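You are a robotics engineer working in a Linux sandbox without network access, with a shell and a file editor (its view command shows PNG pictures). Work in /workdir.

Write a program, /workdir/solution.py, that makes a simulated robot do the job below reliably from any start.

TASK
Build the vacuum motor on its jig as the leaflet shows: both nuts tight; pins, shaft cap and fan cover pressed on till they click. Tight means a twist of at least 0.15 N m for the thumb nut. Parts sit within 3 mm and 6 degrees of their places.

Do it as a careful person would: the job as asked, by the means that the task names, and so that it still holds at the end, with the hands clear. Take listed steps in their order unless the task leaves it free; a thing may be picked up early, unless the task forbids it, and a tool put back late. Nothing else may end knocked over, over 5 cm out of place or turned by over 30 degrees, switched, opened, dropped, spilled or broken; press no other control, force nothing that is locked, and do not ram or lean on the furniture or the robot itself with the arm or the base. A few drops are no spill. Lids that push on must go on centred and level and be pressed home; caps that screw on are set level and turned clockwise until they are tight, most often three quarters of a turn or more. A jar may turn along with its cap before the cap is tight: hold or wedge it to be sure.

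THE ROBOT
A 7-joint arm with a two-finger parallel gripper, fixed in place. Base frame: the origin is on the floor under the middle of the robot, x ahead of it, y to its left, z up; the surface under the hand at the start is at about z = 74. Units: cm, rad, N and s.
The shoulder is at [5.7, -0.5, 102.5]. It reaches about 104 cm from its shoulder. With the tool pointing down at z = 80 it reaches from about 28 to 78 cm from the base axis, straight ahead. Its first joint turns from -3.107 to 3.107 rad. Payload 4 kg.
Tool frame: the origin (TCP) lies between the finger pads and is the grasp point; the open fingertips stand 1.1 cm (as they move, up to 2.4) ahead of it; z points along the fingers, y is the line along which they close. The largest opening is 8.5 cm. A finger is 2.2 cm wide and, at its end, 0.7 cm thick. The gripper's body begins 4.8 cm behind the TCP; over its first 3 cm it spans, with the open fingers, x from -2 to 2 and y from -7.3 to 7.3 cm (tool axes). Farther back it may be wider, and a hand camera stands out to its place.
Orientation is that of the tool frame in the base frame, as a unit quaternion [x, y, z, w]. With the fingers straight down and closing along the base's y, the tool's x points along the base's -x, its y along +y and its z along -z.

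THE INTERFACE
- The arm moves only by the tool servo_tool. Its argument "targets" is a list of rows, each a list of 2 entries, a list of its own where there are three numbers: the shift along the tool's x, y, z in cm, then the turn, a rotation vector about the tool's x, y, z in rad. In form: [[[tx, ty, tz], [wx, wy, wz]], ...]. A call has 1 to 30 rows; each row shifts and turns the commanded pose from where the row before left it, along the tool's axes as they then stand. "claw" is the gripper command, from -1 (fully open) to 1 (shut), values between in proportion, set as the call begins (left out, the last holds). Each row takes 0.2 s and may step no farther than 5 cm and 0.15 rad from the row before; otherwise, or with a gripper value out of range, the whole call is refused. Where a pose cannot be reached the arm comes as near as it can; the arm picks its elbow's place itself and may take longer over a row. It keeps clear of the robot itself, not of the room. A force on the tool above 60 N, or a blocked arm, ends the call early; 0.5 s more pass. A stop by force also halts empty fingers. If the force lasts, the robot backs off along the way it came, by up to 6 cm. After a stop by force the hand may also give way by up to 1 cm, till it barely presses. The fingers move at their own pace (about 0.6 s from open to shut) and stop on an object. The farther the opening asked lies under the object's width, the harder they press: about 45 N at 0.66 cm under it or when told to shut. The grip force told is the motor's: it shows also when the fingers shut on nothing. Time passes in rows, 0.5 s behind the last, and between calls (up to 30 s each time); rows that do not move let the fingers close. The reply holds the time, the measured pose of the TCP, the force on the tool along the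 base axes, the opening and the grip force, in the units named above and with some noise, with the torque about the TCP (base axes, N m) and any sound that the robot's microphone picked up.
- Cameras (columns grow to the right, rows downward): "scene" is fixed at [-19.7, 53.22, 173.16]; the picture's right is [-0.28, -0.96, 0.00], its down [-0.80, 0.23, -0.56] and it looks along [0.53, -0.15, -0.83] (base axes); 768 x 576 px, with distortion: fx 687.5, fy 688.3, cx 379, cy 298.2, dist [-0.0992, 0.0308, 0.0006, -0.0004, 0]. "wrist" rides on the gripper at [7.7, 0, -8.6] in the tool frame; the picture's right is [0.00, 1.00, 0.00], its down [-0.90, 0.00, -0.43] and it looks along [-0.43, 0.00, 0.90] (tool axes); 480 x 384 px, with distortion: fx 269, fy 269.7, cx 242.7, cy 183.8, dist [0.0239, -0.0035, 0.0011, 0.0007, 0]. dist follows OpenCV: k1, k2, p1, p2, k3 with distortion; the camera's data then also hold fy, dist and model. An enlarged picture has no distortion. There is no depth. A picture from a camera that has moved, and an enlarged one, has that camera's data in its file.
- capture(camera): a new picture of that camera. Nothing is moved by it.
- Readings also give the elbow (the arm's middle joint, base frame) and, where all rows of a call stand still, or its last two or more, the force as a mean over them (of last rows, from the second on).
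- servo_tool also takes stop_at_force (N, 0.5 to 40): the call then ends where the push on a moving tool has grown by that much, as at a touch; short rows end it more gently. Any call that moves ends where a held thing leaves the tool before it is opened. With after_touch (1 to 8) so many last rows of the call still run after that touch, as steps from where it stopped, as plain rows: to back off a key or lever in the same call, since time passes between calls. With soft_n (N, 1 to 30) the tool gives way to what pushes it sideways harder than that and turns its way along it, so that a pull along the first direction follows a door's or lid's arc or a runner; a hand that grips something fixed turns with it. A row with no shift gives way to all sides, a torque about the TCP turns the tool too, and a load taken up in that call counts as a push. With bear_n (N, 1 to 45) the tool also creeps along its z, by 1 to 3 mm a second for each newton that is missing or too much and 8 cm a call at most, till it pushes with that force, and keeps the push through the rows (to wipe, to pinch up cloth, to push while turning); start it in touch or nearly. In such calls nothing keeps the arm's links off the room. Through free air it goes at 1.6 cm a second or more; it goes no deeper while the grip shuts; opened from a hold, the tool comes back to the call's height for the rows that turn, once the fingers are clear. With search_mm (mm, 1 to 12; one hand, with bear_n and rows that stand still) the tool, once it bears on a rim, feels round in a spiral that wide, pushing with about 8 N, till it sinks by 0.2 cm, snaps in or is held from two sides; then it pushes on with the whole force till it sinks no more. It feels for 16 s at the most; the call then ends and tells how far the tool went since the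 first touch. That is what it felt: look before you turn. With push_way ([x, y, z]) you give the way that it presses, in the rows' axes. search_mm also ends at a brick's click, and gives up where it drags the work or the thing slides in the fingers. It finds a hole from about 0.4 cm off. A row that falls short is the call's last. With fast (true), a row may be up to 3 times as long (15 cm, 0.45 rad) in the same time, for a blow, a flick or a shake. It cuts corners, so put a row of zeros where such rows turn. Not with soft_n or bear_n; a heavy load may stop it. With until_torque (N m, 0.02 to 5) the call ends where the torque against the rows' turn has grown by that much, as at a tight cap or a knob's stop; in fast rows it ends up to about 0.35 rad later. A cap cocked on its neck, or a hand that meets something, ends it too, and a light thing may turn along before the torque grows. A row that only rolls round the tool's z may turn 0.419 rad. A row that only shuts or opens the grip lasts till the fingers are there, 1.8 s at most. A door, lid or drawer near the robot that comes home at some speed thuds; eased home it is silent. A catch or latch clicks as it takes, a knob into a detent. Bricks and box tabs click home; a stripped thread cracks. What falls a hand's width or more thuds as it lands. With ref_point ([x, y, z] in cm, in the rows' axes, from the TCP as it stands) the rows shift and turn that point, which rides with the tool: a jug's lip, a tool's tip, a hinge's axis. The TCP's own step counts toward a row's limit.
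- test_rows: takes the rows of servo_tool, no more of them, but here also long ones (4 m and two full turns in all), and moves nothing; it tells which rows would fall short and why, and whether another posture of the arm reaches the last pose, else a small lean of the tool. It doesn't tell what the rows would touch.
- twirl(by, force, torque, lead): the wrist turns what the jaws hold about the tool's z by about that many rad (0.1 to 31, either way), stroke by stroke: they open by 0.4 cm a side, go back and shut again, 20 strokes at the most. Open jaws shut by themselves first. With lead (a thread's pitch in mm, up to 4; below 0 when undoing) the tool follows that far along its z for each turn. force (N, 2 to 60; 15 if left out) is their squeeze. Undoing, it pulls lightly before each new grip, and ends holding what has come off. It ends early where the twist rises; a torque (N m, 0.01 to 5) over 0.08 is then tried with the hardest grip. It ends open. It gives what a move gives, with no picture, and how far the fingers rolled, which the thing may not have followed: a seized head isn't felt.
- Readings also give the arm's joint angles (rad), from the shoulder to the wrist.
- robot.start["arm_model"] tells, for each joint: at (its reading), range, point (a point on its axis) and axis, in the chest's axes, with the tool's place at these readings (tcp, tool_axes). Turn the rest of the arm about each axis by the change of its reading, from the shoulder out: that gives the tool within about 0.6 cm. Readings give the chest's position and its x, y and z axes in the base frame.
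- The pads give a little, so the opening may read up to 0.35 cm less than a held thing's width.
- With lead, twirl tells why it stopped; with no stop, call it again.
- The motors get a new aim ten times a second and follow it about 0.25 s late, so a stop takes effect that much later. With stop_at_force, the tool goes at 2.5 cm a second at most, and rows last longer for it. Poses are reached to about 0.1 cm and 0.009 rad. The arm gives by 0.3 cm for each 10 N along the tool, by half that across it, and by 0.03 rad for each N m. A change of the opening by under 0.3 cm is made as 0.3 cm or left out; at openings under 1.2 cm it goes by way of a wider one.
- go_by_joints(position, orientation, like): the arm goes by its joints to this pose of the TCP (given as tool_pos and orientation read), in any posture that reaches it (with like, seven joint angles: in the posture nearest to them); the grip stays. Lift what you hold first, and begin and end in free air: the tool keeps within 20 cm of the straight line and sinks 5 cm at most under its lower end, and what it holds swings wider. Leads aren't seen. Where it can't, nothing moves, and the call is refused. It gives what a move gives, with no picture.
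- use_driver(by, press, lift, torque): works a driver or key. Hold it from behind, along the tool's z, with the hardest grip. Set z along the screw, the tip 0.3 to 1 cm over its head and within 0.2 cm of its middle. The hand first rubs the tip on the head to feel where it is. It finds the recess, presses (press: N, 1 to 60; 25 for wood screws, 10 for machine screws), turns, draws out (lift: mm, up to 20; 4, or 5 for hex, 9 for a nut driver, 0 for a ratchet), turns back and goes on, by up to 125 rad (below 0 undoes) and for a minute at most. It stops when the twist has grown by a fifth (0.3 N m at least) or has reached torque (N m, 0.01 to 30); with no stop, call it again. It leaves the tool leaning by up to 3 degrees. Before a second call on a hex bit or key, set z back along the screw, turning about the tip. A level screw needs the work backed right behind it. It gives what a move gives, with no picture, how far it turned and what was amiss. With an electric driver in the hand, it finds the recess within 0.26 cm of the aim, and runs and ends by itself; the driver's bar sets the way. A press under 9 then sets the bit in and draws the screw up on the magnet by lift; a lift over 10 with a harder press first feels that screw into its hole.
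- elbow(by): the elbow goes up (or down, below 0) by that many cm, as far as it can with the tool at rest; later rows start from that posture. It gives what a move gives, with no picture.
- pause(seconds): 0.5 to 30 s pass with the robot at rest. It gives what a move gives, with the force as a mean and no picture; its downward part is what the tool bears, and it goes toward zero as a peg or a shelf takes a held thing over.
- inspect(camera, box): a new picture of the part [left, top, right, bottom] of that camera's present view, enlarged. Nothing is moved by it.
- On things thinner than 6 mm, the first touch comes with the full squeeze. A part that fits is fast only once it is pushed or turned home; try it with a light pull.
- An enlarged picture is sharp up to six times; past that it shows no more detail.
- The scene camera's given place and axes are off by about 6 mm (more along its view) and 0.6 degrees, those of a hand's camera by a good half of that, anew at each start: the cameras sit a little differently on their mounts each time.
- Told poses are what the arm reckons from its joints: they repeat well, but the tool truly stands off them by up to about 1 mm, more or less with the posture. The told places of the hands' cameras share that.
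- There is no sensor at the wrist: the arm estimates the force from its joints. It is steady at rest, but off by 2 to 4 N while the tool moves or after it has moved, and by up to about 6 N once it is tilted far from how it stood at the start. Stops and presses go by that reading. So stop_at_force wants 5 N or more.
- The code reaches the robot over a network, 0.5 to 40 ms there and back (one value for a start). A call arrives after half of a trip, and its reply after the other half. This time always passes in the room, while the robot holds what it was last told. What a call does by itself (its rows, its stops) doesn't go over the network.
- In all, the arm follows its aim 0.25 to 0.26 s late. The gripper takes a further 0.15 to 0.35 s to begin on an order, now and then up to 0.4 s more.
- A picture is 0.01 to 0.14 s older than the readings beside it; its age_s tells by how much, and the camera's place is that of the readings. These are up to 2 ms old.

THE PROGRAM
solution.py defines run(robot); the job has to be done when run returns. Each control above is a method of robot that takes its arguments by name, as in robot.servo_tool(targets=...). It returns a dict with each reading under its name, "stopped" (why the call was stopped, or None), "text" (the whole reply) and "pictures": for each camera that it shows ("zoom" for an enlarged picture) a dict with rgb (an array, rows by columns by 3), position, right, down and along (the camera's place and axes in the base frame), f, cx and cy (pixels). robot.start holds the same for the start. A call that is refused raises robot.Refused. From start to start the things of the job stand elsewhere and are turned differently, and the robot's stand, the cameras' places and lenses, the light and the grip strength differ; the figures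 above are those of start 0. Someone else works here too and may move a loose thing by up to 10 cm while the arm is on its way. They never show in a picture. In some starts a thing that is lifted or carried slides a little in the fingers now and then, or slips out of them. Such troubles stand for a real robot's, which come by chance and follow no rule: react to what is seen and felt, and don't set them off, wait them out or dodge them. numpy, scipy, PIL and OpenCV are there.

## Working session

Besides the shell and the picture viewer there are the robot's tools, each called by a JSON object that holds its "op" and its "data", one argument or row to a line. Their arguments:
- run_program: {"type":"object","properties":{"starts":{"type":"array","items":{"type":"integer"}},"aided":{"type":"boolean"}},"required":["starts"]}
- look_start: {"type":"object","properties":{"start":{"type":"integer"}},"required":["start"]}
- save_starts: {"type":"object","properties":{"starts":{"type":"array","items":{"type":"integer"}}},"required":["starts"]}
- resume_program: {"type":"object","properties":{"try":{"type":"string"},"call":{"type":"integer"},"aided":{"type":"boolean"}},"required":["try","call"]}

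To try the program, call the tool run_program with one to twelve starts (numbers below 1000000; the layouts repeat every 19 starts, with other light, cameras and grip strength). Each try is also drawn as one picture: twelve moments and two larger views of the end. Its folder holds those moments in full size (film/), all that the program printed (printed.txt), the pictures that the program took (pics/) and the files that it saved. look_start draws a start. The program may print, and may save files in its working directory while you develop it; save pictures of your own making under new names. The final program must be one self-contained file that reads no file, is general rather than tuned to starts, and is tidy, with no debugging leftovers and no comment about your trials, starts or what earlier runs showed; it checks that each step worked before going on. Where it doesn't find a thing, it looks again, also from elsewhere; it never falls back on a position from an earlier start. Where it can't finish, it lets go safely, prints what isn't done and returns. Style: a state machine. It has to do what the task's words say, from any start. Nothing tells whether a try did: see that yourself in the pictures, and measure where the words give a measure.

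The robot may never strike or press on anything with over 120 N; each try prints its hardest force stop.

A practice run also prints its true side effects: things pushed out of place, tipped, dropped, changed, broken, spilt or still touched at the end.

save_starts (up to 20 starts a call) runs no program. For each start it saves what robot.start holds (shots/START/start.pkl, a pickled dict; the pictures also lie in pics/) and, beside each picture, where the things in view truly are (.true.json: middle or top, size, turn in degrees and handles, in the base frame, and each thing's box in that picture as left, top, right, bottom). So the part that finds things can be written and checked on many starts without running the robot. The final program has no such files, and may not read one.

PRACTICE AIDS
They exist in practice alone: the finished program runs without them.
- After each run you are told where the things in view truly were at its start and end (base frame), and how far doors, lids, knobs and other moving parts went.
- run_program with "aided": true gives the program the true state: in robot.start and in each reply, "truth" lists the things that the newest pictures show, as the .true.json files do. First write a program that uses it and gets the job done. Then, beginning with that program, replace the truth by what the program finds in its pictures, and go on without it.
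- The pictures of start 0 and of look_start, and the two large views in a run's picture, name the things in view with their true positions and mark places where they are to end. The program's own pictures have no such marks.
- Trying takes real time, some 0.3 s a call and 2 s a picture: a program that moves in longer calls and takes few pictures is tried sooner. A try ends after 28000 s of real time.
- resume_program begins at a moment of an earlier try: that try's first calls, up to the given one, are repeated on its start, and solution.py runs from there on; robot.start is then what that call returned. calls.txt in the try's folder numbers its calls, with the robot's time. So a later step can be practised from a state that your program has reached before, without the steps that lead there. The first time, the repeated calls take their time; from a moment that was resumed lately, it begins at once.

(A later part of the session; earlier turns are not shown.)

```bash
cd /workdir/dev; cat m4_vision.py m5_finder.py
```

```text
from m3_parts import *


# ---------------------------------------------------------------- pictures and how a shape is fitted to them

def ramp(value, low, high):
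    return np.clip((value - low) / (high - low), 0.0, 1.0)


def eye_of(data):
    axes = Rotation.from_matrix(np.column_stack([data["right"], data["down"], data["along"]])).as_matrix()
    return pose(data["position"], axes)


class Picture:
    """An undistorted picture with the pose of its camera (x right, y down, z along the view).

    hand is the gripper as it stood at that moment, for it may hide things.
    """

    def __init__(self, data, eye, hand=None):
        self.rgb, self.f = data["rgb"], data["f"]
        self.centre = np.array([data["cx"], data["cy"]])
        self.size = np.array(self.rgb.shape[1::-1])
        self.eye, self.hand = eye, hand
        self.tone = cv2.GaussianBlur(np.log(self.rgb.astype(np.float32) + 25), (0, 0), 0.8)
        self.grains = {}

    def project(self, points):
        seen = (points - self.eye[:3, 3]) @ self.eye[:3, :3]
        return self.centre + self.f * seen[..., :2] / np.maximum(seen[..., 2:], 0.5)

    def inside(self, pixels, margin=2):
        near = np.abs(pixels - (self.size - 1) / 2) <= (self.size - 1) / 2 - margin
        return near[..., 0] & near[..., 1]

    def scale(self, point):
        """Pixels to the cm at that point."""
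        return self.f / max((point - self.eye[:3, 3]) @ self.eye[:3, 2], 0.5)

    def read(self, layer, pixels, outside=0.0):
        """The layer's values at the pixels."""
        index = np.rint(pixels).astype(np.int32)
        values = layer[np.clip(index[..., 1], 0, self.size[1] - 1), np.clip(index[..., 0], 0, self.size[0] - 1)]
        return np.where(self.inside(pixels, 0), values, outside)

    def normals(self, points, directions):
        along = self.project(points + 0.01 * directions) - self.project(points)
        along /= np.maximum(np.linalg.norm(along, axis=-1, keepdims=True), 1e-9)
        return along[..., ::-1] * [1, -1]

    def grain(self, blur):
        """Edges as complex numbers: the size tells how clear one is, the angle is twice that of its normal."""
        blur = 1.5 ** round(np.log(max(blur, 0.7)) / np.log(1.5))
        if blur not in self.grains:
            tone = cv2.GaussianBlur(self.tone, (0, 0), blur)
            slope = (cv2.Sobel(tone, -1, 1, 0) + 1j * cv2.Sobel(tone, -1, 0, 1)) * (np.hypot(blur, 1.0) / 8)
            field = (slope ** 2).sum(2)
            self.grains[blur] = (field / (np.abs(field) + 0.09 ** 2)).astype(np.complex64)
        return self.grains[blur]

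    def agreement(self, pixels, normals, blur):
        """How well edges with these normals lie at the pixels, from -1 to 1."""
        return (self.read(self.grain(blur), pixels) * (normals[..., 0] - 1j * normals[..., 1]) ** 2).real

    @cached_property
    def colours(self):
        """How much each pixel is of each named colour, from 0 to 1."""
        red, green, blue = np.moveaxis(np.log(cv2.GaussianBlur(self.rgb.astype(np.float32), (0, 0), 0.8) + 10), 2, 0)
        warm, cold, light = red - green, blue - green, np.maximum(np.maximum(red, green), blue)
        shades = {"mat": ramp(-warm, 0.14, 0.28) * ramp(-cold, 0.0, 0.1),
                  "red": ramp(warm, 0.25, 0.5) * ramp(warm + 2 * cold, -0.2, 0.2),
                  "blue": ramp(cold, 0.15, 0.35) * ramp(-warm, 0.15, 0.35),
                  "dark": ramp(np.percentile(light, 70) - light, 0.5, 1.1)}
        shades["warm"] = ramp(warm - cold, 0.25, 0.6) * (1 - shades["red"])
        shades["dim"] = 1 - np.max([shades[name] for name in ("mat", "red", "blue", "warm")], axis=0)
        shades["pale"] = shades["dim"] * (1 - shades["dark"])
        shades["hole"] = np.maximum(shades["mat"], shades["dark"])
        return shades

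    def edge_offsets(self, pixels, normals, reach):
        """How far along each normal the likeliest edge lies within reach (pixels), and how clear it is (0 to 1)."""
        count = int(np.ceil(reach)) + 2
        steps = np.arange(-count, count + 1.0)
        spots = pixels[:, None] + steps[:, None] * normals[:, None]
        side = normals[:, None, ::-1] * [1, -1]
        profile = sum(cv2.remap(self.tone, (spots + k * side).astype(np.float32), None, cv2.INTER_LINEAR,
                                borderMode=cv2.BORDER_REPLICATE) for k in (-1.5, 0.0, 1.5)) / 3
        slope = np.linalg.norm(profile[:, 2:] - profile[:, :-2], axis=2) / 2
        before, here, after = slope[:, :-2], slope[:, 1:-1], slope[:, 2:]
        clear = np.where((here >= before) & (here > after), here ** 2 / (here ** 2 + 0.045 ** 2), 0.0)
        best = np.argmax(clear * here ** 0.3 * np.exp(-(steps[2:-2] / reach) ** 2), axis=1)
        pick = np.arange(len(pixels)), best
        fine = 0.5 * (before[pick] - after[pick]) / np.minimum(before[pick] - 2 * here[pick] + after[pick], -1e-9)
        return steps[2:-2][best] + np.clip(fine, -0.5, 0.5), clear[pick]


def in_sight(points, eye, things):
    """Which points none of the things hides from eye."""
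    way = eye - points
    length = np.linalg.norm(way, axis=1)[:, None]
    rays = points[:, None] + (np.minimum(0.12 * 1.14 ** np.arange(42), length - 4.0) / length)[..., None] * way[:, None]
    hidden = np.zeros(rays.shape[:2], bool)
    for thing in things:
        near = np.linalg.norm(rays - thing.middle, axis=2) < thing.kind.radius
        if near.any():
            hidden[near] |= thing.distance(rays[near]) < -0.035
    return ~hidden.any(1)


def shown_edges(thing, picture, others=()):
    """The edge samples of the thing, in its own frame, that the picture should show."""
    eye = picture.eye[:3, 3]
    edges = thing.kind.outline(carry(inverse(thing.pose), eye))
    edges = edges[picture.inside(picture.project(carry(thing.pose, edges[:, :3])), 3)]
    screens = [thing] + [other for other in list(others) + [picture.hand] if other not in (None, thing)]
    return edges[in_sight(carry(thing.pose, edges[:, :3]), eye, screens)]


def misfits(picture, place, edges, reach):
    """For edge samples at that place: the points, how far the picture's edges lie off them (cm), how that changes
    as a point moves, and how clear the edges are. reach is in cm."""
    points = carry(place, edges[:, :3])
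    pixels, normals = picture.project(points), picture.normals(points, edges[:, 3:] @ place[:3, :3].T)
    scale = picture.scale(points.mean(0))
    offsets, clear = picture.edge_offsets(pixels, normals, np.clip(reach * scale, 1.5, 30))
    depth = (points - picture.eye[:3, 3]) @ picture.eye[:3, 2]
    slopes = np.column_stack([picture.f * normals, -((pixels - picture.centre) * normals).sum(1)])
    slopes = slopes @ picture.eye[:3, :3].T / (depth[:, None] * scale)
    return points, offsets / scale, slopes, clear * picture.inside(pixels)


def trust(picture, point, offsets, clear, reach):
    """Weights for misfits, which fall off as they grow beyond what reach allows."""
    return clear / (1 + (offsets / max(reach / 2.5, 0.7 / picture.scale(point))) ** 2) ** 2


def seek(thing, views, spread, about):
    """The step, drawn within the spread, that lays the thing's edges best on those of the pictures."""
    dice, best, width = np.random.default_rng(0), np.zeros(6), np.array(spread, float)
    size = max(np.max(width[:3]), np.max(width[3:]) * thing.kind.radius * 0.6)
    while size > 0.08:
        steps = np.vstack([best, best + dice.normal(size=(700, 6)) * width])
        scores = -0.006 * ((steps / spread) ** 2).sum(1)
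        turns = turn(steps[:, 3:])
        for picture, edges in views:
            edges = edges[::1 + len(edges) // 120]
            points = carry(thing.pose, edges[:, :3])
            moved = np.einsum("kij,nj->kni", turns, carry(inverse(about), points)) + steps[:, None, :3]
            normals = picture.normals(points, edges[:, 3:] @ thing.pose[:3, :3].T)
            blur = min(0.2 * size, 0.15 * thing.kind.radius) * picture.scale(thing.middle)
            scores += picture.agreement(picture.project(carry(about, moved)), normals, blur).mean(1) / len(views)
        best, width, size = steps[np.argmax(scores)], width * 0.45, size * 0.45
    return best


def fit(thing, pictures, spread, others=(), about=None):
    """Fits the thing to the pictures. Gives its pose and the share of its edges that the pictures bear out.

    spread tells how far it may be off: shifts along and turns round the axes of the pose about, which is the
    thing's middle with the base's axes unless it is given.
    """
    spread = np.maximum(spread, 1e-4)
    about = pose(thing.middle) if about is None else about

    def views_at(place):
        views = [(picture, shown_edges(Thing(thing.kind, place), picture, screens)) for picture in pictures]
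        return [view for view in views if len(view[1]) >= 12]

    def place_of(step):
        return about @ nudge(step) @ inverse(about) @ thing.pose

    screens = [other for other in others if other is not thing]
    views = views_at(thing.pose)
    if not views:
        return thing.pose, 0.0
    step = seek(thing, views, spread, about)
    views = views_at(place_of(step))
    for reach in (0.2, 0.15, 0.12, 0.09, 0.07, 0.06):
        matrix, pull = np.diag(spread ** -2.0), -step / spread ** 2
        for picture, edges in views:
            points, offsets, slopes, clear = misfits(picture, place_of(step), edges, reach)
            slopes = slopes @ about[:3, :3]
            rows = np.hstack([slopes, np.cross(carry(inverse(about), points) - step[:3], slopes)])
            noise = 0.05 + 1.0 / picture.scale(thing.middle)
            weighted = rows.T * trust(picture, thing.middle, offsets, clear, reach) / noise ** 2
            matrix, pull = matrix + weighted @ rows, pull + weighted @ offsets
        step = step + np.linalg.solve(matrix, pull)
    return place_of(step), support(place_of(step), views)


def support(place, views):
    """The share of the edges in the views that lie on clear edges of the pictures."""
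    shares = []
    for picture, edges in views:
        points = carry(place, edges[:, :3])
        normals = picture.normals(points, edges[:, 3:] @ place[:3, :3].T)
        shares.append(picture.agreement(picture.project(points), normals, 0.025 * picture.scale(points.mean(0))))
    return float(np.concatenate(shares).mean()) if shares else 0.0


def fit_mount(thing, pictures, others):
    """Fits a level thing and the camera's place on the hand together; gives the thing's pose and the camera's error."""
    eyes, step = [picture.eye for picture in pictures], np.zeros(12)
    spread = np.array([2.0, 2.0, 1.0, 0.002, 0.002, 0.1, 0.4, 0.4, 0.4, 0.008, 0.008, 0.008])
    about, place = pose(thing.middle), thing.pose
    for slack, reach in ((0.5, 0.1), (0.1, 0.1), (0.0, 0.1), (0.0, 0.08), (0.0, 0.06), (0.0, 0.06)):
        matrix, pull = np.diag(spread ** -2.0), -step / spread ** 2
        for picture in pictures:
            seen = Thing(thing.kind, place)
            if slack:
                seen.pose, _ = fit(seen, [picture], slack * np.array([1, 1, 0.5, 0.02, 0.02, 0.06]), others=())
            edges = shown_edges(seen, picture, [other for other in others if other is not thing])
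            points, offsets, slopes, clear = misfits(picture, seen.pose, edges, reach)
            weights = trust(picture, thing.middle, offsets, clear, reach) / 0.06 ** 2
            offsets = offsets + (slopes * (points - carry(place, edges[:, :3]))).sum(1)
            own = slopes @ picture.eye[:3, :3]
            rows = np.hstack([slopes, np.cross(points - about[:3, 3], slopes),
                              -own, -np.cross(carry(inverse(picture.eye), points), own)])
            matrix, pull = matrix + rows.T * weights @ rows, pull + rows.T * weights @ offsets
        step = step + np.linalg.solve(matrix, pull)
        place = about @ nudge(step[:6]) @ inverse(about) @ thing.pose
        for picture, eye in zip(pictures, eyes):
            picture.eye = eye @ nudge(step[6:])
    return place, nudge(step[6:])
from m4_vision import *


# ---------------------------------------------------------------- finding things

class Likeness:
    """What a thing looks like from above in one of its rests: spots of each colour, spots beside it, and edges."""

    def __init__(self, kind, rest):
        self.kind, self.rest = kind, rest
        self.cell = np.clip(kind.radius / 22, 0.07, 0.3)
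        span = np.arange(-kind.radius - 1, kind.radius + 1, self.cell)
        heights = np.arange(carry(rest, kind.skin)[:, 2].max() + 0.005, 0, -0.07)
        grid = np.stack(np.meshgrid(span, span, heights, indexing="ij"), -1)
        own = carry(inverse(rest), grid)
        shapes = kind.paint + kind.solids
        within = np.stack([shape.distance(own) <= 0.03 for shape in shapes], -1)
        covered, first = within.any((2, 3)), within.any(3).argmax(2)
        rows, columns = np.indices(first.shape)
        tops = grid[rows, columns, first]
        names = np.array([shape.colour or "" for shape in shapes])[within[rows, columns, first].argmax(2)]
        self.spots = {}
        for name in sorted(set(names[covered]) - {""}):
            depth = ndimage.distance_transform_edt(covered & (names == name))
            if depth.max() * self.cell >= 0.2:
                self.spots[name] = thinned(tops[depth >= min(0.6 * depth.max(), 0.5 / self.cell)], 20)
        gap, nearest = ndimage.distance_transform_edt(~covered, return_indices=True)
        beside = np.dstack([tops[..., :2], tops[nearest[0], nearest[1], 2] * 0.7])
        self.beside = thinned(beside[np.abs(gap * self.cell - 0.6) < self.cell], 24)
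        eye = np.array([0.01, 0.0, 500.0])
        edges = kind.outline(carry(inverse(rest), eye))
        edges = thinned(edges[in_sight(carry(rest, edges[:, :3]), eye, [Thing(kind, rest)])], 60)
        self.edges = np.hstack([carry(rest, edges[:, :3]), edges[:, 3:] @ rest[:3, :3].T])
        self.edges = self.edges[np.abs(self.edges[:, 5]) < 0.7]
        self.pace = np.clip(kind.radius / 9, 0.2, 0.7)
        period = kind.period if abs(rest[2, 2]) > 0.99 else 2 * np.pi
        self.yaws = np.linspace(0, period, 1 + int(period * min(kind.radius / self.pace / 1.6, 5)))[:-1 if period else 1]

    def colouring(self, picture, places, beside=True):
        """How well the picture's colours suit the thing at each of the places (poses of the floor under it)."""
        def share(name, spots):
            points = np.einsum("kij,nj->kni", places[:, :3, :3], spots) + places[:, None, :3, 3]
            return picture.read(picture.colours[name], picture.project(points), 0.6).mean(1)

        shares = [share(name, spots) + 0.05 for name, spots in self.spots.items()]
        return np.prod(shares, axis=0) ** (1 / len(shares)) * (ramp(share("mat", self.beside), 0.1, 0.6) if beside else 1)

    def scan(self, picture, floor, shelf):
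        """The likeliest places in one picture, with their scores: on the mat, or on top of the thing shelf."""
        rays = (np.array([(0, 0), (1, 0), (0, 1), (1, 1)]) * picture.size - picture.centre) / picture.f
        rays = np.column_stack([rays, np.ones(4)]) @ picture.eye[:3, :3].T
        seen = picture.eye[:3, 3] + rays * ((floor - picture.eye[2, 3]) / np.minimum(rays[:, 2], -0.4))[:, None]
        seen, beside = (shelf.skin, False) if shelf else (seen, True)
        xs, ys = (np.arange(seen[:, k].min(), seen[:, k].max(), self.pace) for k in (0, 1))
        grid = np.stack(np.meshgrid(xs, ys, [floor]), -1).reshape(-1, 3)
        grid = grid[picture.inside(picture.project(grid + Z * self.edges[:, 2].mean()), 6)]
        grid = grid[shelf.distance(grid) < 0.1] if shelf else grid
        for name, spots in self.spots.items():
            grid = grid[self.has_near(picture, name, grid, spots)]
        if not len(grid):
            return []
        best = []
        for yaw in self.yaws:
            places = np.tile(spin(Z, yaw), (len(grid), 1, 1))
            places[:, :3, 3] = grid
            scores = self.colouring(picture, places, beside)
            places, scores = places[scores > 0.25], scores[scores > 0.25]
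            if len(places):
                points = carry(spin(Z, yaw), self.edges[:, :3]) + places[:, None, :3, 3]
                normals = picture.normals(points[len(points) // 2], carry(spin(Z, yaw), self.edges[:, 3:]))
                blur = 0.5 * self.pace * picture.scale(grid.mean(0))
                pixels = picture.project(points)
                shown = np.maximum(picture.inside(pixels).mean(1), 0.4)
                scores = scores * picture.agreement(pixels, normals, blur).mean(1) / shown ** 0.6
                best += [(scores[k], places[k]) for k in np.argsort(-scores)[:25] if scores[k] > 0.06]
        return best

    def has_near(self, picture, name, grid, spots):
        """Whether that colour shows near enough to each grid point for the thing to be there."""
        size = 2 * int(np.linalg.norm(spots[:, :2], axis=1).min() * picture.scale(grid.mean(0)) + 2) + 1 if len(grid) else 1
        layer = cv2.dilate(picture.colours[name].astype(np.float32), np.ones((min(size, 201),) * 2, np.uint8))
        return picture.read(layer, picture.project(grid + Z * spots[:, 2].mean())) > 0.3


def thinned(rows, count):
    return rows[np.unique(np.linspace(0, len(rows) - 1, count).astype(int))] if len(rows) else rows


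@lru_cache(None)
def likeness_of(kind, index):
    return Likeness(kind, kind.rests[index])


def sightings(kind, pictures, floor, others=(), rests=(0,), shelf=None, most=6):
    """Where the pictures seem to show a thing of that kind, best first, as pairs of a score and a thing."""
    guesses = [(score, place, likeness_of(kind, index)) for index in rests for picture in pictures
               for score, place in likeness_of(kind, index).scan(picture, floor, shelf)]
    tried, found = [], []
    for _, place, likeness in sorted(guesses, key=lambda guess: -guess[0]):
        thing = Thing(kind, place @ likeness.rest)
        if len(tried) == most:
            break
        if any(apart(place, old) < 0.5 * kind.radius and same is likeness for old, same in tried):
            continue
        if any(overlap(thing, other) for other in others):
            continue
        tried.append((place, likeness))
        shots = best_shots(thing, pictures)
        yaw = 0.15 * (len(likeness.yaws) > 1)
        thing.pose, borne = fit(thing, shots, (0.4, 0.4, 0.03, 0, 0, yaw), others)
        under = (thing.pose @ inverse(likeness.rest))[None]
        found.append((borne * max(likeness.colouring(shot, under, not shelf)[0] for shot in shots), thing))
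    return sorted(found, key=lambda pair: -pair[0])


def overlap(one, other):
    """Whether two things would stand in each other, so that one of them can't be there."""
    if np.linalg.norm(one.middle - other.middle) > one.kind.radius + other.kind.radius:
        return False
    small, large = sorted((one, other), key=lambda thing: thing.kind.radius)
    return np.mean(large.distance(small.skin) < 0.05) > 0.3 or np.linalg.norm(one.middle - other.middle) < 1.0


def best_shots(thing, pictures):
    """The one or two pictures that show the most of the thing, and from most nearly above."""
    def merit(picture):
        way = picture.eye[:3, 3] - thing.middle
        return picture.inside(picture.project(thing.skin)).mean() + 0.3 * unit(way)[2]

    ranked = sorted(pictures, key=merit, reverse=True)
    return [picture for picture in ranked[:2] if merit(picture) > merit(ranked[0]) - 0.15]
```

```bash
cd /workdir/dev; cat m6_hand.py m7_arm.py m8_bench.py
```

```text
from m5_finder import *


# ---------------------------------------------------------------- the hand's shape and the arm's reach

SHOULDER = np.array([6.0, 0.0, 102.5])
UPPER_ARM, FOREARM, WRIST = 42.1, 31.4, 30.95
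WIDEST = 8.52
PAD = 1.1


def tip_of(opening):
    """How far the fingertips stand ahead of the TCP."""
    return np.sqrt(5.715 ** 2 - (opening / 2 - 0.49) ** 2) - 3.28


def tip_corners(opening):
    return np.array([(x, s * (opening / 2 + y), tip_of(opening)) for x in (-PAD, PAD) for y in (0, 0.7) for s in SIDES])


def hand_at(tool, opening):
    return Thing(hand_kind(round(float(opening), 1)), tool)


@lru_cache(None)
def hand_kind(opening):
    """The gripper in the tool frame; what lies farther from the fingertips has more of a margin round it."""
    gap, tip = opening / 2, tip_of(opening)
    finger = [(PAD, gap, gap + 0.7, tip - 3.75, tip), (0.7, gap, gap + 1.35, tip - 3.9, tip - 0.62),
              (1.4, gap, gap + 3.0, tip - 6.1, tip - 3.8), (1.5, gap + 1.5, 7.1, -9.0, tip - 4.6)]
    solids = [Box((-x, x), (s * y0, s * y1), (z0, z1)) for x, y0, y1, z0, z1 in finger for s in SIDES]
    solids += [Box((-2.0, 2.0), (-5.5, 5.5), (-10.2, max(tip - 6.0, -4.8))),
               Box((-5.9, 0), (-2.1, 2.1), (-12.5, -7.9)), Box((6.0, 10.5), (-2.8, 2.8), (-14.0, -7.7)),
               Box((0, 8.4), (-5.0, 5.0), (-17.2, -13.2)), Round(4.1, -14, -10.0), Round(5.2, -36, -14)]
    return Kind("hand", solids, [np.zeros((0, 6))])


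def posture(tool):
    """With the elbow up: the elbow, the wrist, and how near the arm is to a limit (below 0 it is beyond one)."""
    wrist = tool[:3, 3] - WRIST * tool[:3, 2]
    way = wrist - SHOULDER
    length = np.linalg.norm(way)
    across = np.cross(Z, level(heading(way)))
    raised = np.arccos(np.clip((UPPER_ARM ** 2 + length ** 2 - FOREARM ** 2) / (2 * UPPER_ARM * length), -1, 1))
    elbow = SHOULDER + turn(-across * raised) @ way * UPPER_ARM / length
    forearm = unit(wrist - elbow)
    axes = np.column_stack([-np.cross(across, forearm), -across, forearm]).T @ tool[:3, :3]
    bend = angle_between(Z, axes[:, 2])
    swing = wrap(heading(axes[:, 2]), np.pi)
    roll = heading(between(axes[:, 2], Z) @ axes[:, 0]) - swing
    return elbow, wrist, min((72.6 - length) / 10, (length - 29) / 10, 1.9 - bend, 2.7 - abs(roll))


def within_reach(tool):
    """The pose, drawn toward the robot as far as the arm's length asks."""
    way = tool[:3, 3] - WRIST * tool[:3, 2] - SHOULDER
    over = np.linalg.norm(way[:2]) - np.sqrt(72.4 ** 2 - way[2] ** 2)
    return pose(-max(over, 0.0) * level(heading(way))) @ tool


def gap_between(one, others, most):
    """The least distance between one thing and the others, or most where it is more than that."""
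    skin = one.skin
    for other in others:
        if one.distance(other.middle) < other.kind.radius + most:
            near = skin[np.linalg.norm(skin - other.middle, axis=1) < other.kind.radius + most]
            if len(near):
                most = min(most, other.distance(near).min())
            if most > 0 and other.kind.radius < 10:
                most = min(most, one.distance(other.skin).min())
            if most <= 0:
                break
    return most


def clearance(tool, opening, things, floor, most=0.5, passing=False):
    """How far hand and forearm keep from the things; below 0 where they touch them or the floor, or can't be there.

    In passing, the arm may come nearer to its limits, for it can swing its elbow out."""
    elbow, wrist, slack = posture(tool)
    hand = hand_at(tool, opening)
    if (np.linalg.norm(wrist - SHOULDER) < 26.5 if passing else slack < 0) or hand.skin[:, 2].min() < floor + 0.05:
        return -1.0
    forearm = np.linspace(wrist, elbow, 9)
    for thing in things:
        if thing.middle[2] + thing.kind.radius > forearm[:, 2].min() - 7:
            most = min(most, thing.distance(forearm).min() - 6.0)
    return gap_between(hand, things, most)


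def lean_and_yaw(tool):
    """The tool's turn as a lean from straight down (a rotation vector) and a yaw from the way out from the robot."""
    lean = between(-Z, tool[:3, 2])
    return Rotation.from_matrix(lean).as_rotvec(), wrap(heading(lean.T @ tool[:3, 0]) - heading(tool[:3, 3] - SHOULDER))


def swing_path(start, goal):
    """Poses from start to goal on an arc round the robot, the hand never turning its back on the way out."""
    def polar(tool):
        way, (lean, yaw) = tool[:3, 3] - SHOULDER, lean_and_yaw(tool)
        return np.array([np.linalg.norm(way[:2]), heading(way), way[2], yaw, *(turn(-Z * heading(way)) @ lean)])

    first, last = polar(start), polar(goal)
    change = np.abs(last - first)
    count = 1 + int(max(np.linalg.norm([change[0], change[1] * max(first[0], last[0]), change[2]]) / 4.2,
                        (abs(last[1] + last[3] - first[1] - first[3]) + np.linalg.norm(change[4:])) / 0.13))
    return [pose(SHOULDER + radius * level(bearing) + Z * height,
                 turn(turn(Z * bearing) @ lean) @ hand_axes(bearing + yaw))
            for radius, bearing, height, yaw, *lean in np.linspace(first, last, count + 1)[1:]]


def straight_path(start, goal, pace=4.0, turn_pace=0.13):
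    """Poses on the straight line from start to goal, no more than a row apart."""
    step = step_of(inverse(start) @ goal)
    count = 1 + int(max(np.linalg.norm(step[:3]) / pace, np.linalg.norm(step[3:]) / turn_pace))
    return [start @ nudge(step * k / count) for k in range(1, count + 1)]
from m6_hand import *


# ---------------------------------------------------------------- the robot

STILL = [[0.0, 0.0, 0.0], [0.0, 0.0, 0.0]]


class Dropped(Trouble):
    """What the fingers held is no longer between them."""


class Arm:
    """Moves the tool and takes pictures with the hand's camera."""

    def __init__(self, robot):
        self.robot = robot
        self.lens = robot.start["pictures"]["wrist"]
        self.drift = np.zeros(6)
        self.mounts, self.mount_error = [], np.eye(4)
        self.held, self.held_width = None, 0.0
        self.pose = self.aim = None
        self.note(robot.start)
        self.mount = inverse(self.told) @ eye_of(self.lens)

    def note(self, reply, doubt=1.0):
        """Takes in a reply. The pose that the motors aim at is reckoned from the rows; doubt tells how far that
        reckoning gives way to the measured pose, which the joints' friction scatters."""
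        before = self.pose
        self.reply, self.opening = reply, reply["opening"]
        self.told = pose(reply["tool_pos"], Rotation.from_quat(reply["orientation"]).as_matrix())
        self.pose = pose(self.told[:3, 3] + self.drift[:3], turn(self.drift[3:]) @ self.told[:3, :3])
        off = step_of(inverse(self.aim) @ self.pose) if doubt < 1 else None
        near = doubt < 1 and np.linalg.norm(off[:3]) < 0.6 and np.linalg.norm(off[3:]) < 0.03
        self.aim = self.aim @ nudge(doubt * off) if near else self.pose
        if self.held:
            self.held.pose = self.pose @ inverse(before) @ self.held.pose
            if self.opening < self.held_width - min(0.6, 0.55 * self.held_width):
                raise Dropped(f"the {self.held.kind.name} left the fingers")
        return reply

    def run(self, path, rest=1, **options):
        """Goes through the poses, and tells why it stopped short of the last one, if it did."""
        path = path + path[-1:] * rest
        for first in range(0, len(path), 30):
            part = path[first:first + 30]
            steps = [step_of(inverse(a) @ b) for a, b in zip([self.aim] + part, part)]
            reply = self.robot.servo_tool(targets=[[step[:3].tolist(), step[3:].tolist()] for step in steps], **options)
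            self.aim = part[-1]
            if self.note(reply, 1.0 if reply["stopped"] else 0.3)["stopped"]:
                return reply["stopped"]
        return None

    def move(self, goal, within=0.4, pace=4.0, **options):
        """Goes straight to the goal, and again where it ends too far off."""
        for _ in range(3):
            stopped = self.run(straight_path(self.aim, goal, pace), **options)
            if stopped or apart(self.pose, goal) < within:
                return stopped
        return None

    def feel(self, way, force, pace=0.5):
        """Goes along way (a shift in the base frame) till the push has grown by force; tells whether it did."""
        return bool(self.run(straight_path(self.aim, pose(way) @ self.aim, pace), stop_at_force=force))

    def bear(self, way, force, seconds, **options):
        """Pushes along the direction way with that force."""
        way = (self.pose[:3, :3].T @ way).tolist()
        rows = [STILL] * int(seconds / 0.2)
        return self.note(self.robot.servo_tool(targets=rows, bear_n=force, push_way=way, **options))

    def open_to(self, opening):
        self.held = None
        self.note(self.robot.servo_tool(targets=[STILL], claw=float(np.clip(1 - 2 * opening / WIDEST, -1, 1))), 0.0)

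    def rise(self, height):
        return self.move(within_reach(shift(z=height) @ self.aim), within=1.0)

    def picture(self, points=None, box=(0, 0, 480, 384)):
        """A picture, enlarged round the points or to the box."""
        if points is not None:
            seen = carry(inverse(self.pose @ self.mount @ self.mount_error), points)
            pixels = [self.lens["cx"], self.lens["cy"]] + self.lens["f"] * seen[:, :2] / np.maximum(seen[:, 2:], 1)
            size = np.array(self.lens["rgb"].shape[1::-1])
            low, high = np.clip(pixels.min(0), 0, size), np.clip(pixels.max(0), 0, size)
            half = size * np.clip(((high - low) / size).max(), 1 / 6, 1) / 2
            middle = np.clip((low + high) / 2, half, size - half)
            box = np.concatenate([middle - half, middle + half])
        data = self.robot.inspect(camera="wrist", box=[int(round(edge)) for edge in box])["pictures"]["zoom"]
        eye = eye_of(data)
        if self.mounts is not None:
            self.mounts.append(step_of(inverse(self.told @ self.mount) @ eye))
        tool = eye @ inverse(self.mount)
        self.drift = np.concatenate([tool[:3, 3] - self.told[:3, 3], step_of(tool @ inverse(self.told))[3:]])
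        self.note(self.reply, 0.0)
        return Picture(data, eye @ self.mount_error, hand_at(self.pose, self.opening))

    def picture_of(self, thing, margin=0.8):
        return self.picture(np.vstack([thing.skin + s * margin * axis for s in SIDES for axis in (X, Y, Z)]))

    def settle_mount(self, error):
        """Fixes the camera's told place on the tool as the mean of those seen, and how its true place differs."""
        self.mount, self.mounts, self.mount_error = self.mount @ nudge(np.mean(self.mounts, axis=0)), None, error

    def view_pose(self, point, distance, yaw, slant):
        """The tool's pose that shows the point in the free upper half of the picture.

        The camera is on the hand's side toward yaw and looks that way, slant from straight down."""
        ray = turn(Y * 0.2) @ self.mount[:3, 2]
        axes = hand_axes(yaw, slant + angle_between(ray, Z))
        return pose(point - axes @ (self.mount[:3, 3] + distance * ray), axes)
from m7_arm import *


# ---------------------------------------------------------------- what is known of the bench

LARGE = (BRACKET, IMPELLER, COVER, FRAME, STATOR, ROTOR, SEAL)
SMALL = (HOLDER, HOLDER, BEARING, BEARING, NUT, NUT, SPACER, COLLAR, CAP, PIN, PIN)
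LIKELY = 0.22
MAP_CORNER, MAP_SIZE, MAP_CELL = np.array([-60.0, -120.0]), (380, 480), 0.5


class Bench:
    """Keeps track of the fixtures, the loose parts and the parts that are built in."""

    def __init__(self, arm):
        self.arm, self.floor = arm, 74.0
        self.jig = self.stand = self.leaflet = None
        self.loose, self.built, self.missing = [], [], list(LARGE + SMALL)
        cells = np.moveaxis(np.indices(MAP_SIZE), 0, -1) * MAP_CELL + MAP_CORNER
        self.cells = np.dstack([cells, np.full(MAP_SIZE, self.floor)])
        self.table = np.zeros(MAP_SIZE, bool)

    def things(self, but=None):
        return [thing for thing in [self.jig, self.stand, self.leaflet] + self.built + self.loose
                if thing not in (None, but)]

    # ------------------------------------------------------------ getting about

    def route(self, goal):
        """Poses that take the hand, and what it holds, up, across and down to the goal; None if there are none."""
        arm, things = self.arm, self.things(but=self.arm.held)

        def free(tool, margin):
            load = arm.held and Thing(arm.held.kind, tool @ inverse(arm.pose) @ arm.held.pose)
            if load and (gap_between(load, things, margin) < margin or load.skin[:, 2].min() < self.floor + margin):
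                return False
            return clearance(tool, arm.opening, things, self.floor + margin, margin, passing=True) >= margin

        for margin in (2.0, 0.6):
            for extra in (0, 3, 6, 10, 14, 19, 25):
                height = max(arm.aim[2, 3], goal[2, 3]) + extra
                up, over = (within_reach(shift(z=height - tool[2, 3]) @ tool) for tool in (arm.aim, goal))
                across = [within_reach(tool) for tool in swing_path(up, over)]
                if all(free(tool, margin) for tool in across):
                    path = [arm.aim]
                    for tool in [up] + across + [goal]:
                        if not np.allclose(tool, path[-1], atol=0.01):
                            path += straight_path(path[-1], tool, 4.8, 0.145)
                    return path[1:]
        return None

    def travel(self, goal):
        arm = self.arm
        for _ in range(2):
            path = self.route(goal)
            if path and not arm.run(path) and apart(arm.pose, goal) < 2.0:
                return apart(arm.pose, goal) > 0.5 and arm.move(goal)
            self.regroup()
        raise Trouble("the arm finds no way there")

    def regroup(self):
        """Brings the arm to an easy posture high over the bench."""
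        arm = self.arm
        arm.rise(max(0.0, self.floor + 34 - arm.pose[2, 3]))
        bearing = np.clip(heading(arm.pose[:3, 3] - SHOULDER), -1.2, 1.2)
        axes = Rotation.from_matrix(hand_axes(bearing)).as_quat()
        place = SHOULDER * [1, 1, 0] + 46 * level(bearing) + (self.floor + 36) * Z
        arm.note(arm.robot.go_by_joints(position=place.tolist(), orientation=axes.tolist(),
                                        like=[bearing, 0.3, 0, 1.5, 0, 1.3, 0]))

    def view(self, point, distance, swing=0.0, slant=0.0):
        """Takes the camera to where it looks at the point, as nearly in the way asked as arm and room allow."""
        arm, bearing = self.arm, heading(point - SHOULDER)
        ways = [(abs(more) + abs(aside) * 0.6 + back / 25, more, aside, back) for back in (0, 6, 14)
                for more in (0, 0.15, 0.3, 0.45, 0.6, 0.8, -0.2) for aside in (0, -0.4, 0.4, -0.9, 0.9, -1.5, 1.5)]
        for _, more, aside, back in sorted(ways):
            tool = arm.view_pose(point, distance + back, bearing + np.clip(swing + aside, -2.2, 2.2), slant + more)
            if clearance(tool, arm.opening, self.things(but=arm.held), self.floor + 2, 2.0) >= 2.0:
                return self.travel(tool)
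        raise Trouble("the camera can't get there")

    # ------------------------------------------------------------ looking over the whole bench

    def sweep(self, offset=0.0):
        """Pictures from an arc round the robot, to both sides for as long as the mat shows in them."""
        arm, pictures = self.arm, []
        first = heading((self.jig.middle if self.jig else arm.pose[:3, 3]) - SHOULDER) + offset
        rings = [(42, 42, 0.0), (64, 42, 0.0), (88, 47, 0.45)]
        for bearings in (first - 0.48 * np.arange(5), first + 0.48 * np.arange(1, 6)):
            for bearing in bearings[np.abs(bearings) < 1.8]:
                shots = []
                for radius, distance, slant in rings:
                    point = SHOULDER * [1, 1, 0] + radius * level(bearing) + self.floor * Z
                    self.travel(arm.view_pose(point, distance, bearing, slant))
                    shots += [arm.picture(box=box) for box in ((15, 10, 265, 210), (215, 10, 465, 210))]
                rings.reverse()
                shots = [shot for shot in shots if shot.colours["mat"].mean() > 0.1]
                pictures += shots
                if len(shots) < 3:
                    break
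        return pictures

    def map_table(self, pictures):
        """Finds the table's outline and the leaflet's foot from where the mat shows."""
        mat, seen = np.zeros(MAP_SIZE, bool), np.zeros(MAP_SIZE, bool)
        for picture in pictures:
            pixels = picture.project(self.cells)
            seen |= picture.inside(pixels)
            mat |= picture.read(picture.colours["mat"], pixels) > 0.6
        outline = hull_of(largest_patch(ndimage.binary_opening(mat, iterations=3)))
        self.table = cv2.fillConvexPoly(np.zeros(MAP_SIZE, np.uint8), outline[:, ::-1].copy(), 1) > 0
        covered = ndimage.binary_erosion(self.table, iterations=4) & seen & ~mat
        for thing in self.things(but=self.leaflet):
            covered[covered] = thing.distance(self.cells[covered] + 0.5 * Z) > 2.0
        covered = largest_patch(ndimage.binary_opening(covered, iterations=3))
        if covered.sum() * MAP_CELL ** 2 > 150:
            corners = cv2.approxPolyDP(hull_of(covered), 4, True)[:, 0] * MAP_CELL + MAP_CORNER
            sides = [(np.append((a + b) / 2, self.floor), np.append(b - a, 0))
                     for a, b in zip(corners, np.roll(corners, -1, 0))]
            back = self.cells[covered].mean(0) - self.jig.middle
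            middle, side = max(sides, key=lambda s: np.cross(s[1], unit(back))[2])
            self.leaflet = Thing(LEAFLET, pose(middle) @ spin(Z, heading(side)) @ spin(X, np.radians(60)))

    def area(self):
        return MAP_CORNER, MAP_CORNER + np.array(MAP_SIZE) * MAP_CELL

    def on_table(self, point, margin=0.0):
        index = np.rint((point[:2] + margin * circle(1, 0, count=8)[:, :2] - MAP_CORNER) / MAP_CELL).astype(int)
        return self.table[tuple(np.clip(index, 0, np.array(MAP_SIZE) - 1).T)].all()

    def find_fixtures(self, pictures):
        for name, kind in (("jig", JIG), ("stand", STAND)):
            found = sightings(kind, pictures, self.floor, self.things())
            if getattr(self, name) is None and found and found[0][0] > LIKELY:
                setattr(self, name, found[0][1])
        return self.jig is not None and self.stand is not None

    def find_missing(self, pictures, fallen=False):
        """Looks in the pictures for the parts whose places aren't known; with fallen, however they may lie."""
        for group in [[kind] for kind in LARGE] + [list(dict.fromkeys(SMALL))]:
            found = []
            for kind in (kind for kind in group if kind in self.missing):
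                rests = range(len(kind.rests)) if fallen else (0,)
                found += sightings(kind, pictures, self.floor, self.things(), rests)
                if fallen or kind.radius < 2:
                    for shelf, height in self.shelves():
                        found += sightings(kind, pictures, height, self.things(), rests, shelf)
            for score, thing in sorted(found, key=lambda pair: -pair[0]):
                if score > LIKELY and thing.kind in self.missing and not any(overlap(thing, t) for t in self.things()):
                    self.missing.remove(thing.kind)
                    self.loose.append(thing)

    def shelves(self):
        """The flat things on which a small part may lie, each with the height of its top."""
        tops = {JIG: PLATE_TOP, IMPELLER: 1.0, BRACKET: 2.08, STAND: 3.15}
        return [(thing, thing.pose[2, 3] + tops[thing.kind]) for thing in self.things()
                if thing.kind in tops and thing not in self.built]

    def calibrate(self):
        """Looks at the jig from several sides, which tells both where it is and how the camera sits on the hand."""
        arm, jig, pictures = self.arm, self.jig, []
        for swing, slant in ((1.7, 0.0), (1.0, 0.5), (0.0, 0.35), (0.0, -0.3), (-1.0, 0.5), (-1.7, 0.0)):
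            self.view(jig.middle, 29, swing, slant)
            pictures.append(arm.picture_of(jig, 1.2))
        jig.pose, error = fit_mount(jig, pictures, self.things())
        arm.settle_mount(error)
        self.floor = jig.pose[2, 3]


def hull_of(patch):
    return cv2.convexHull(np.argwhere(patch).astype(np.int32))[:, 0]


def largest_patch(mask):
    labels, count = ndimage.label(mask)
    return labels == 1 + np.argmax(np.bincount(labels.ravel(), minlength=count + 2)[1:])
```

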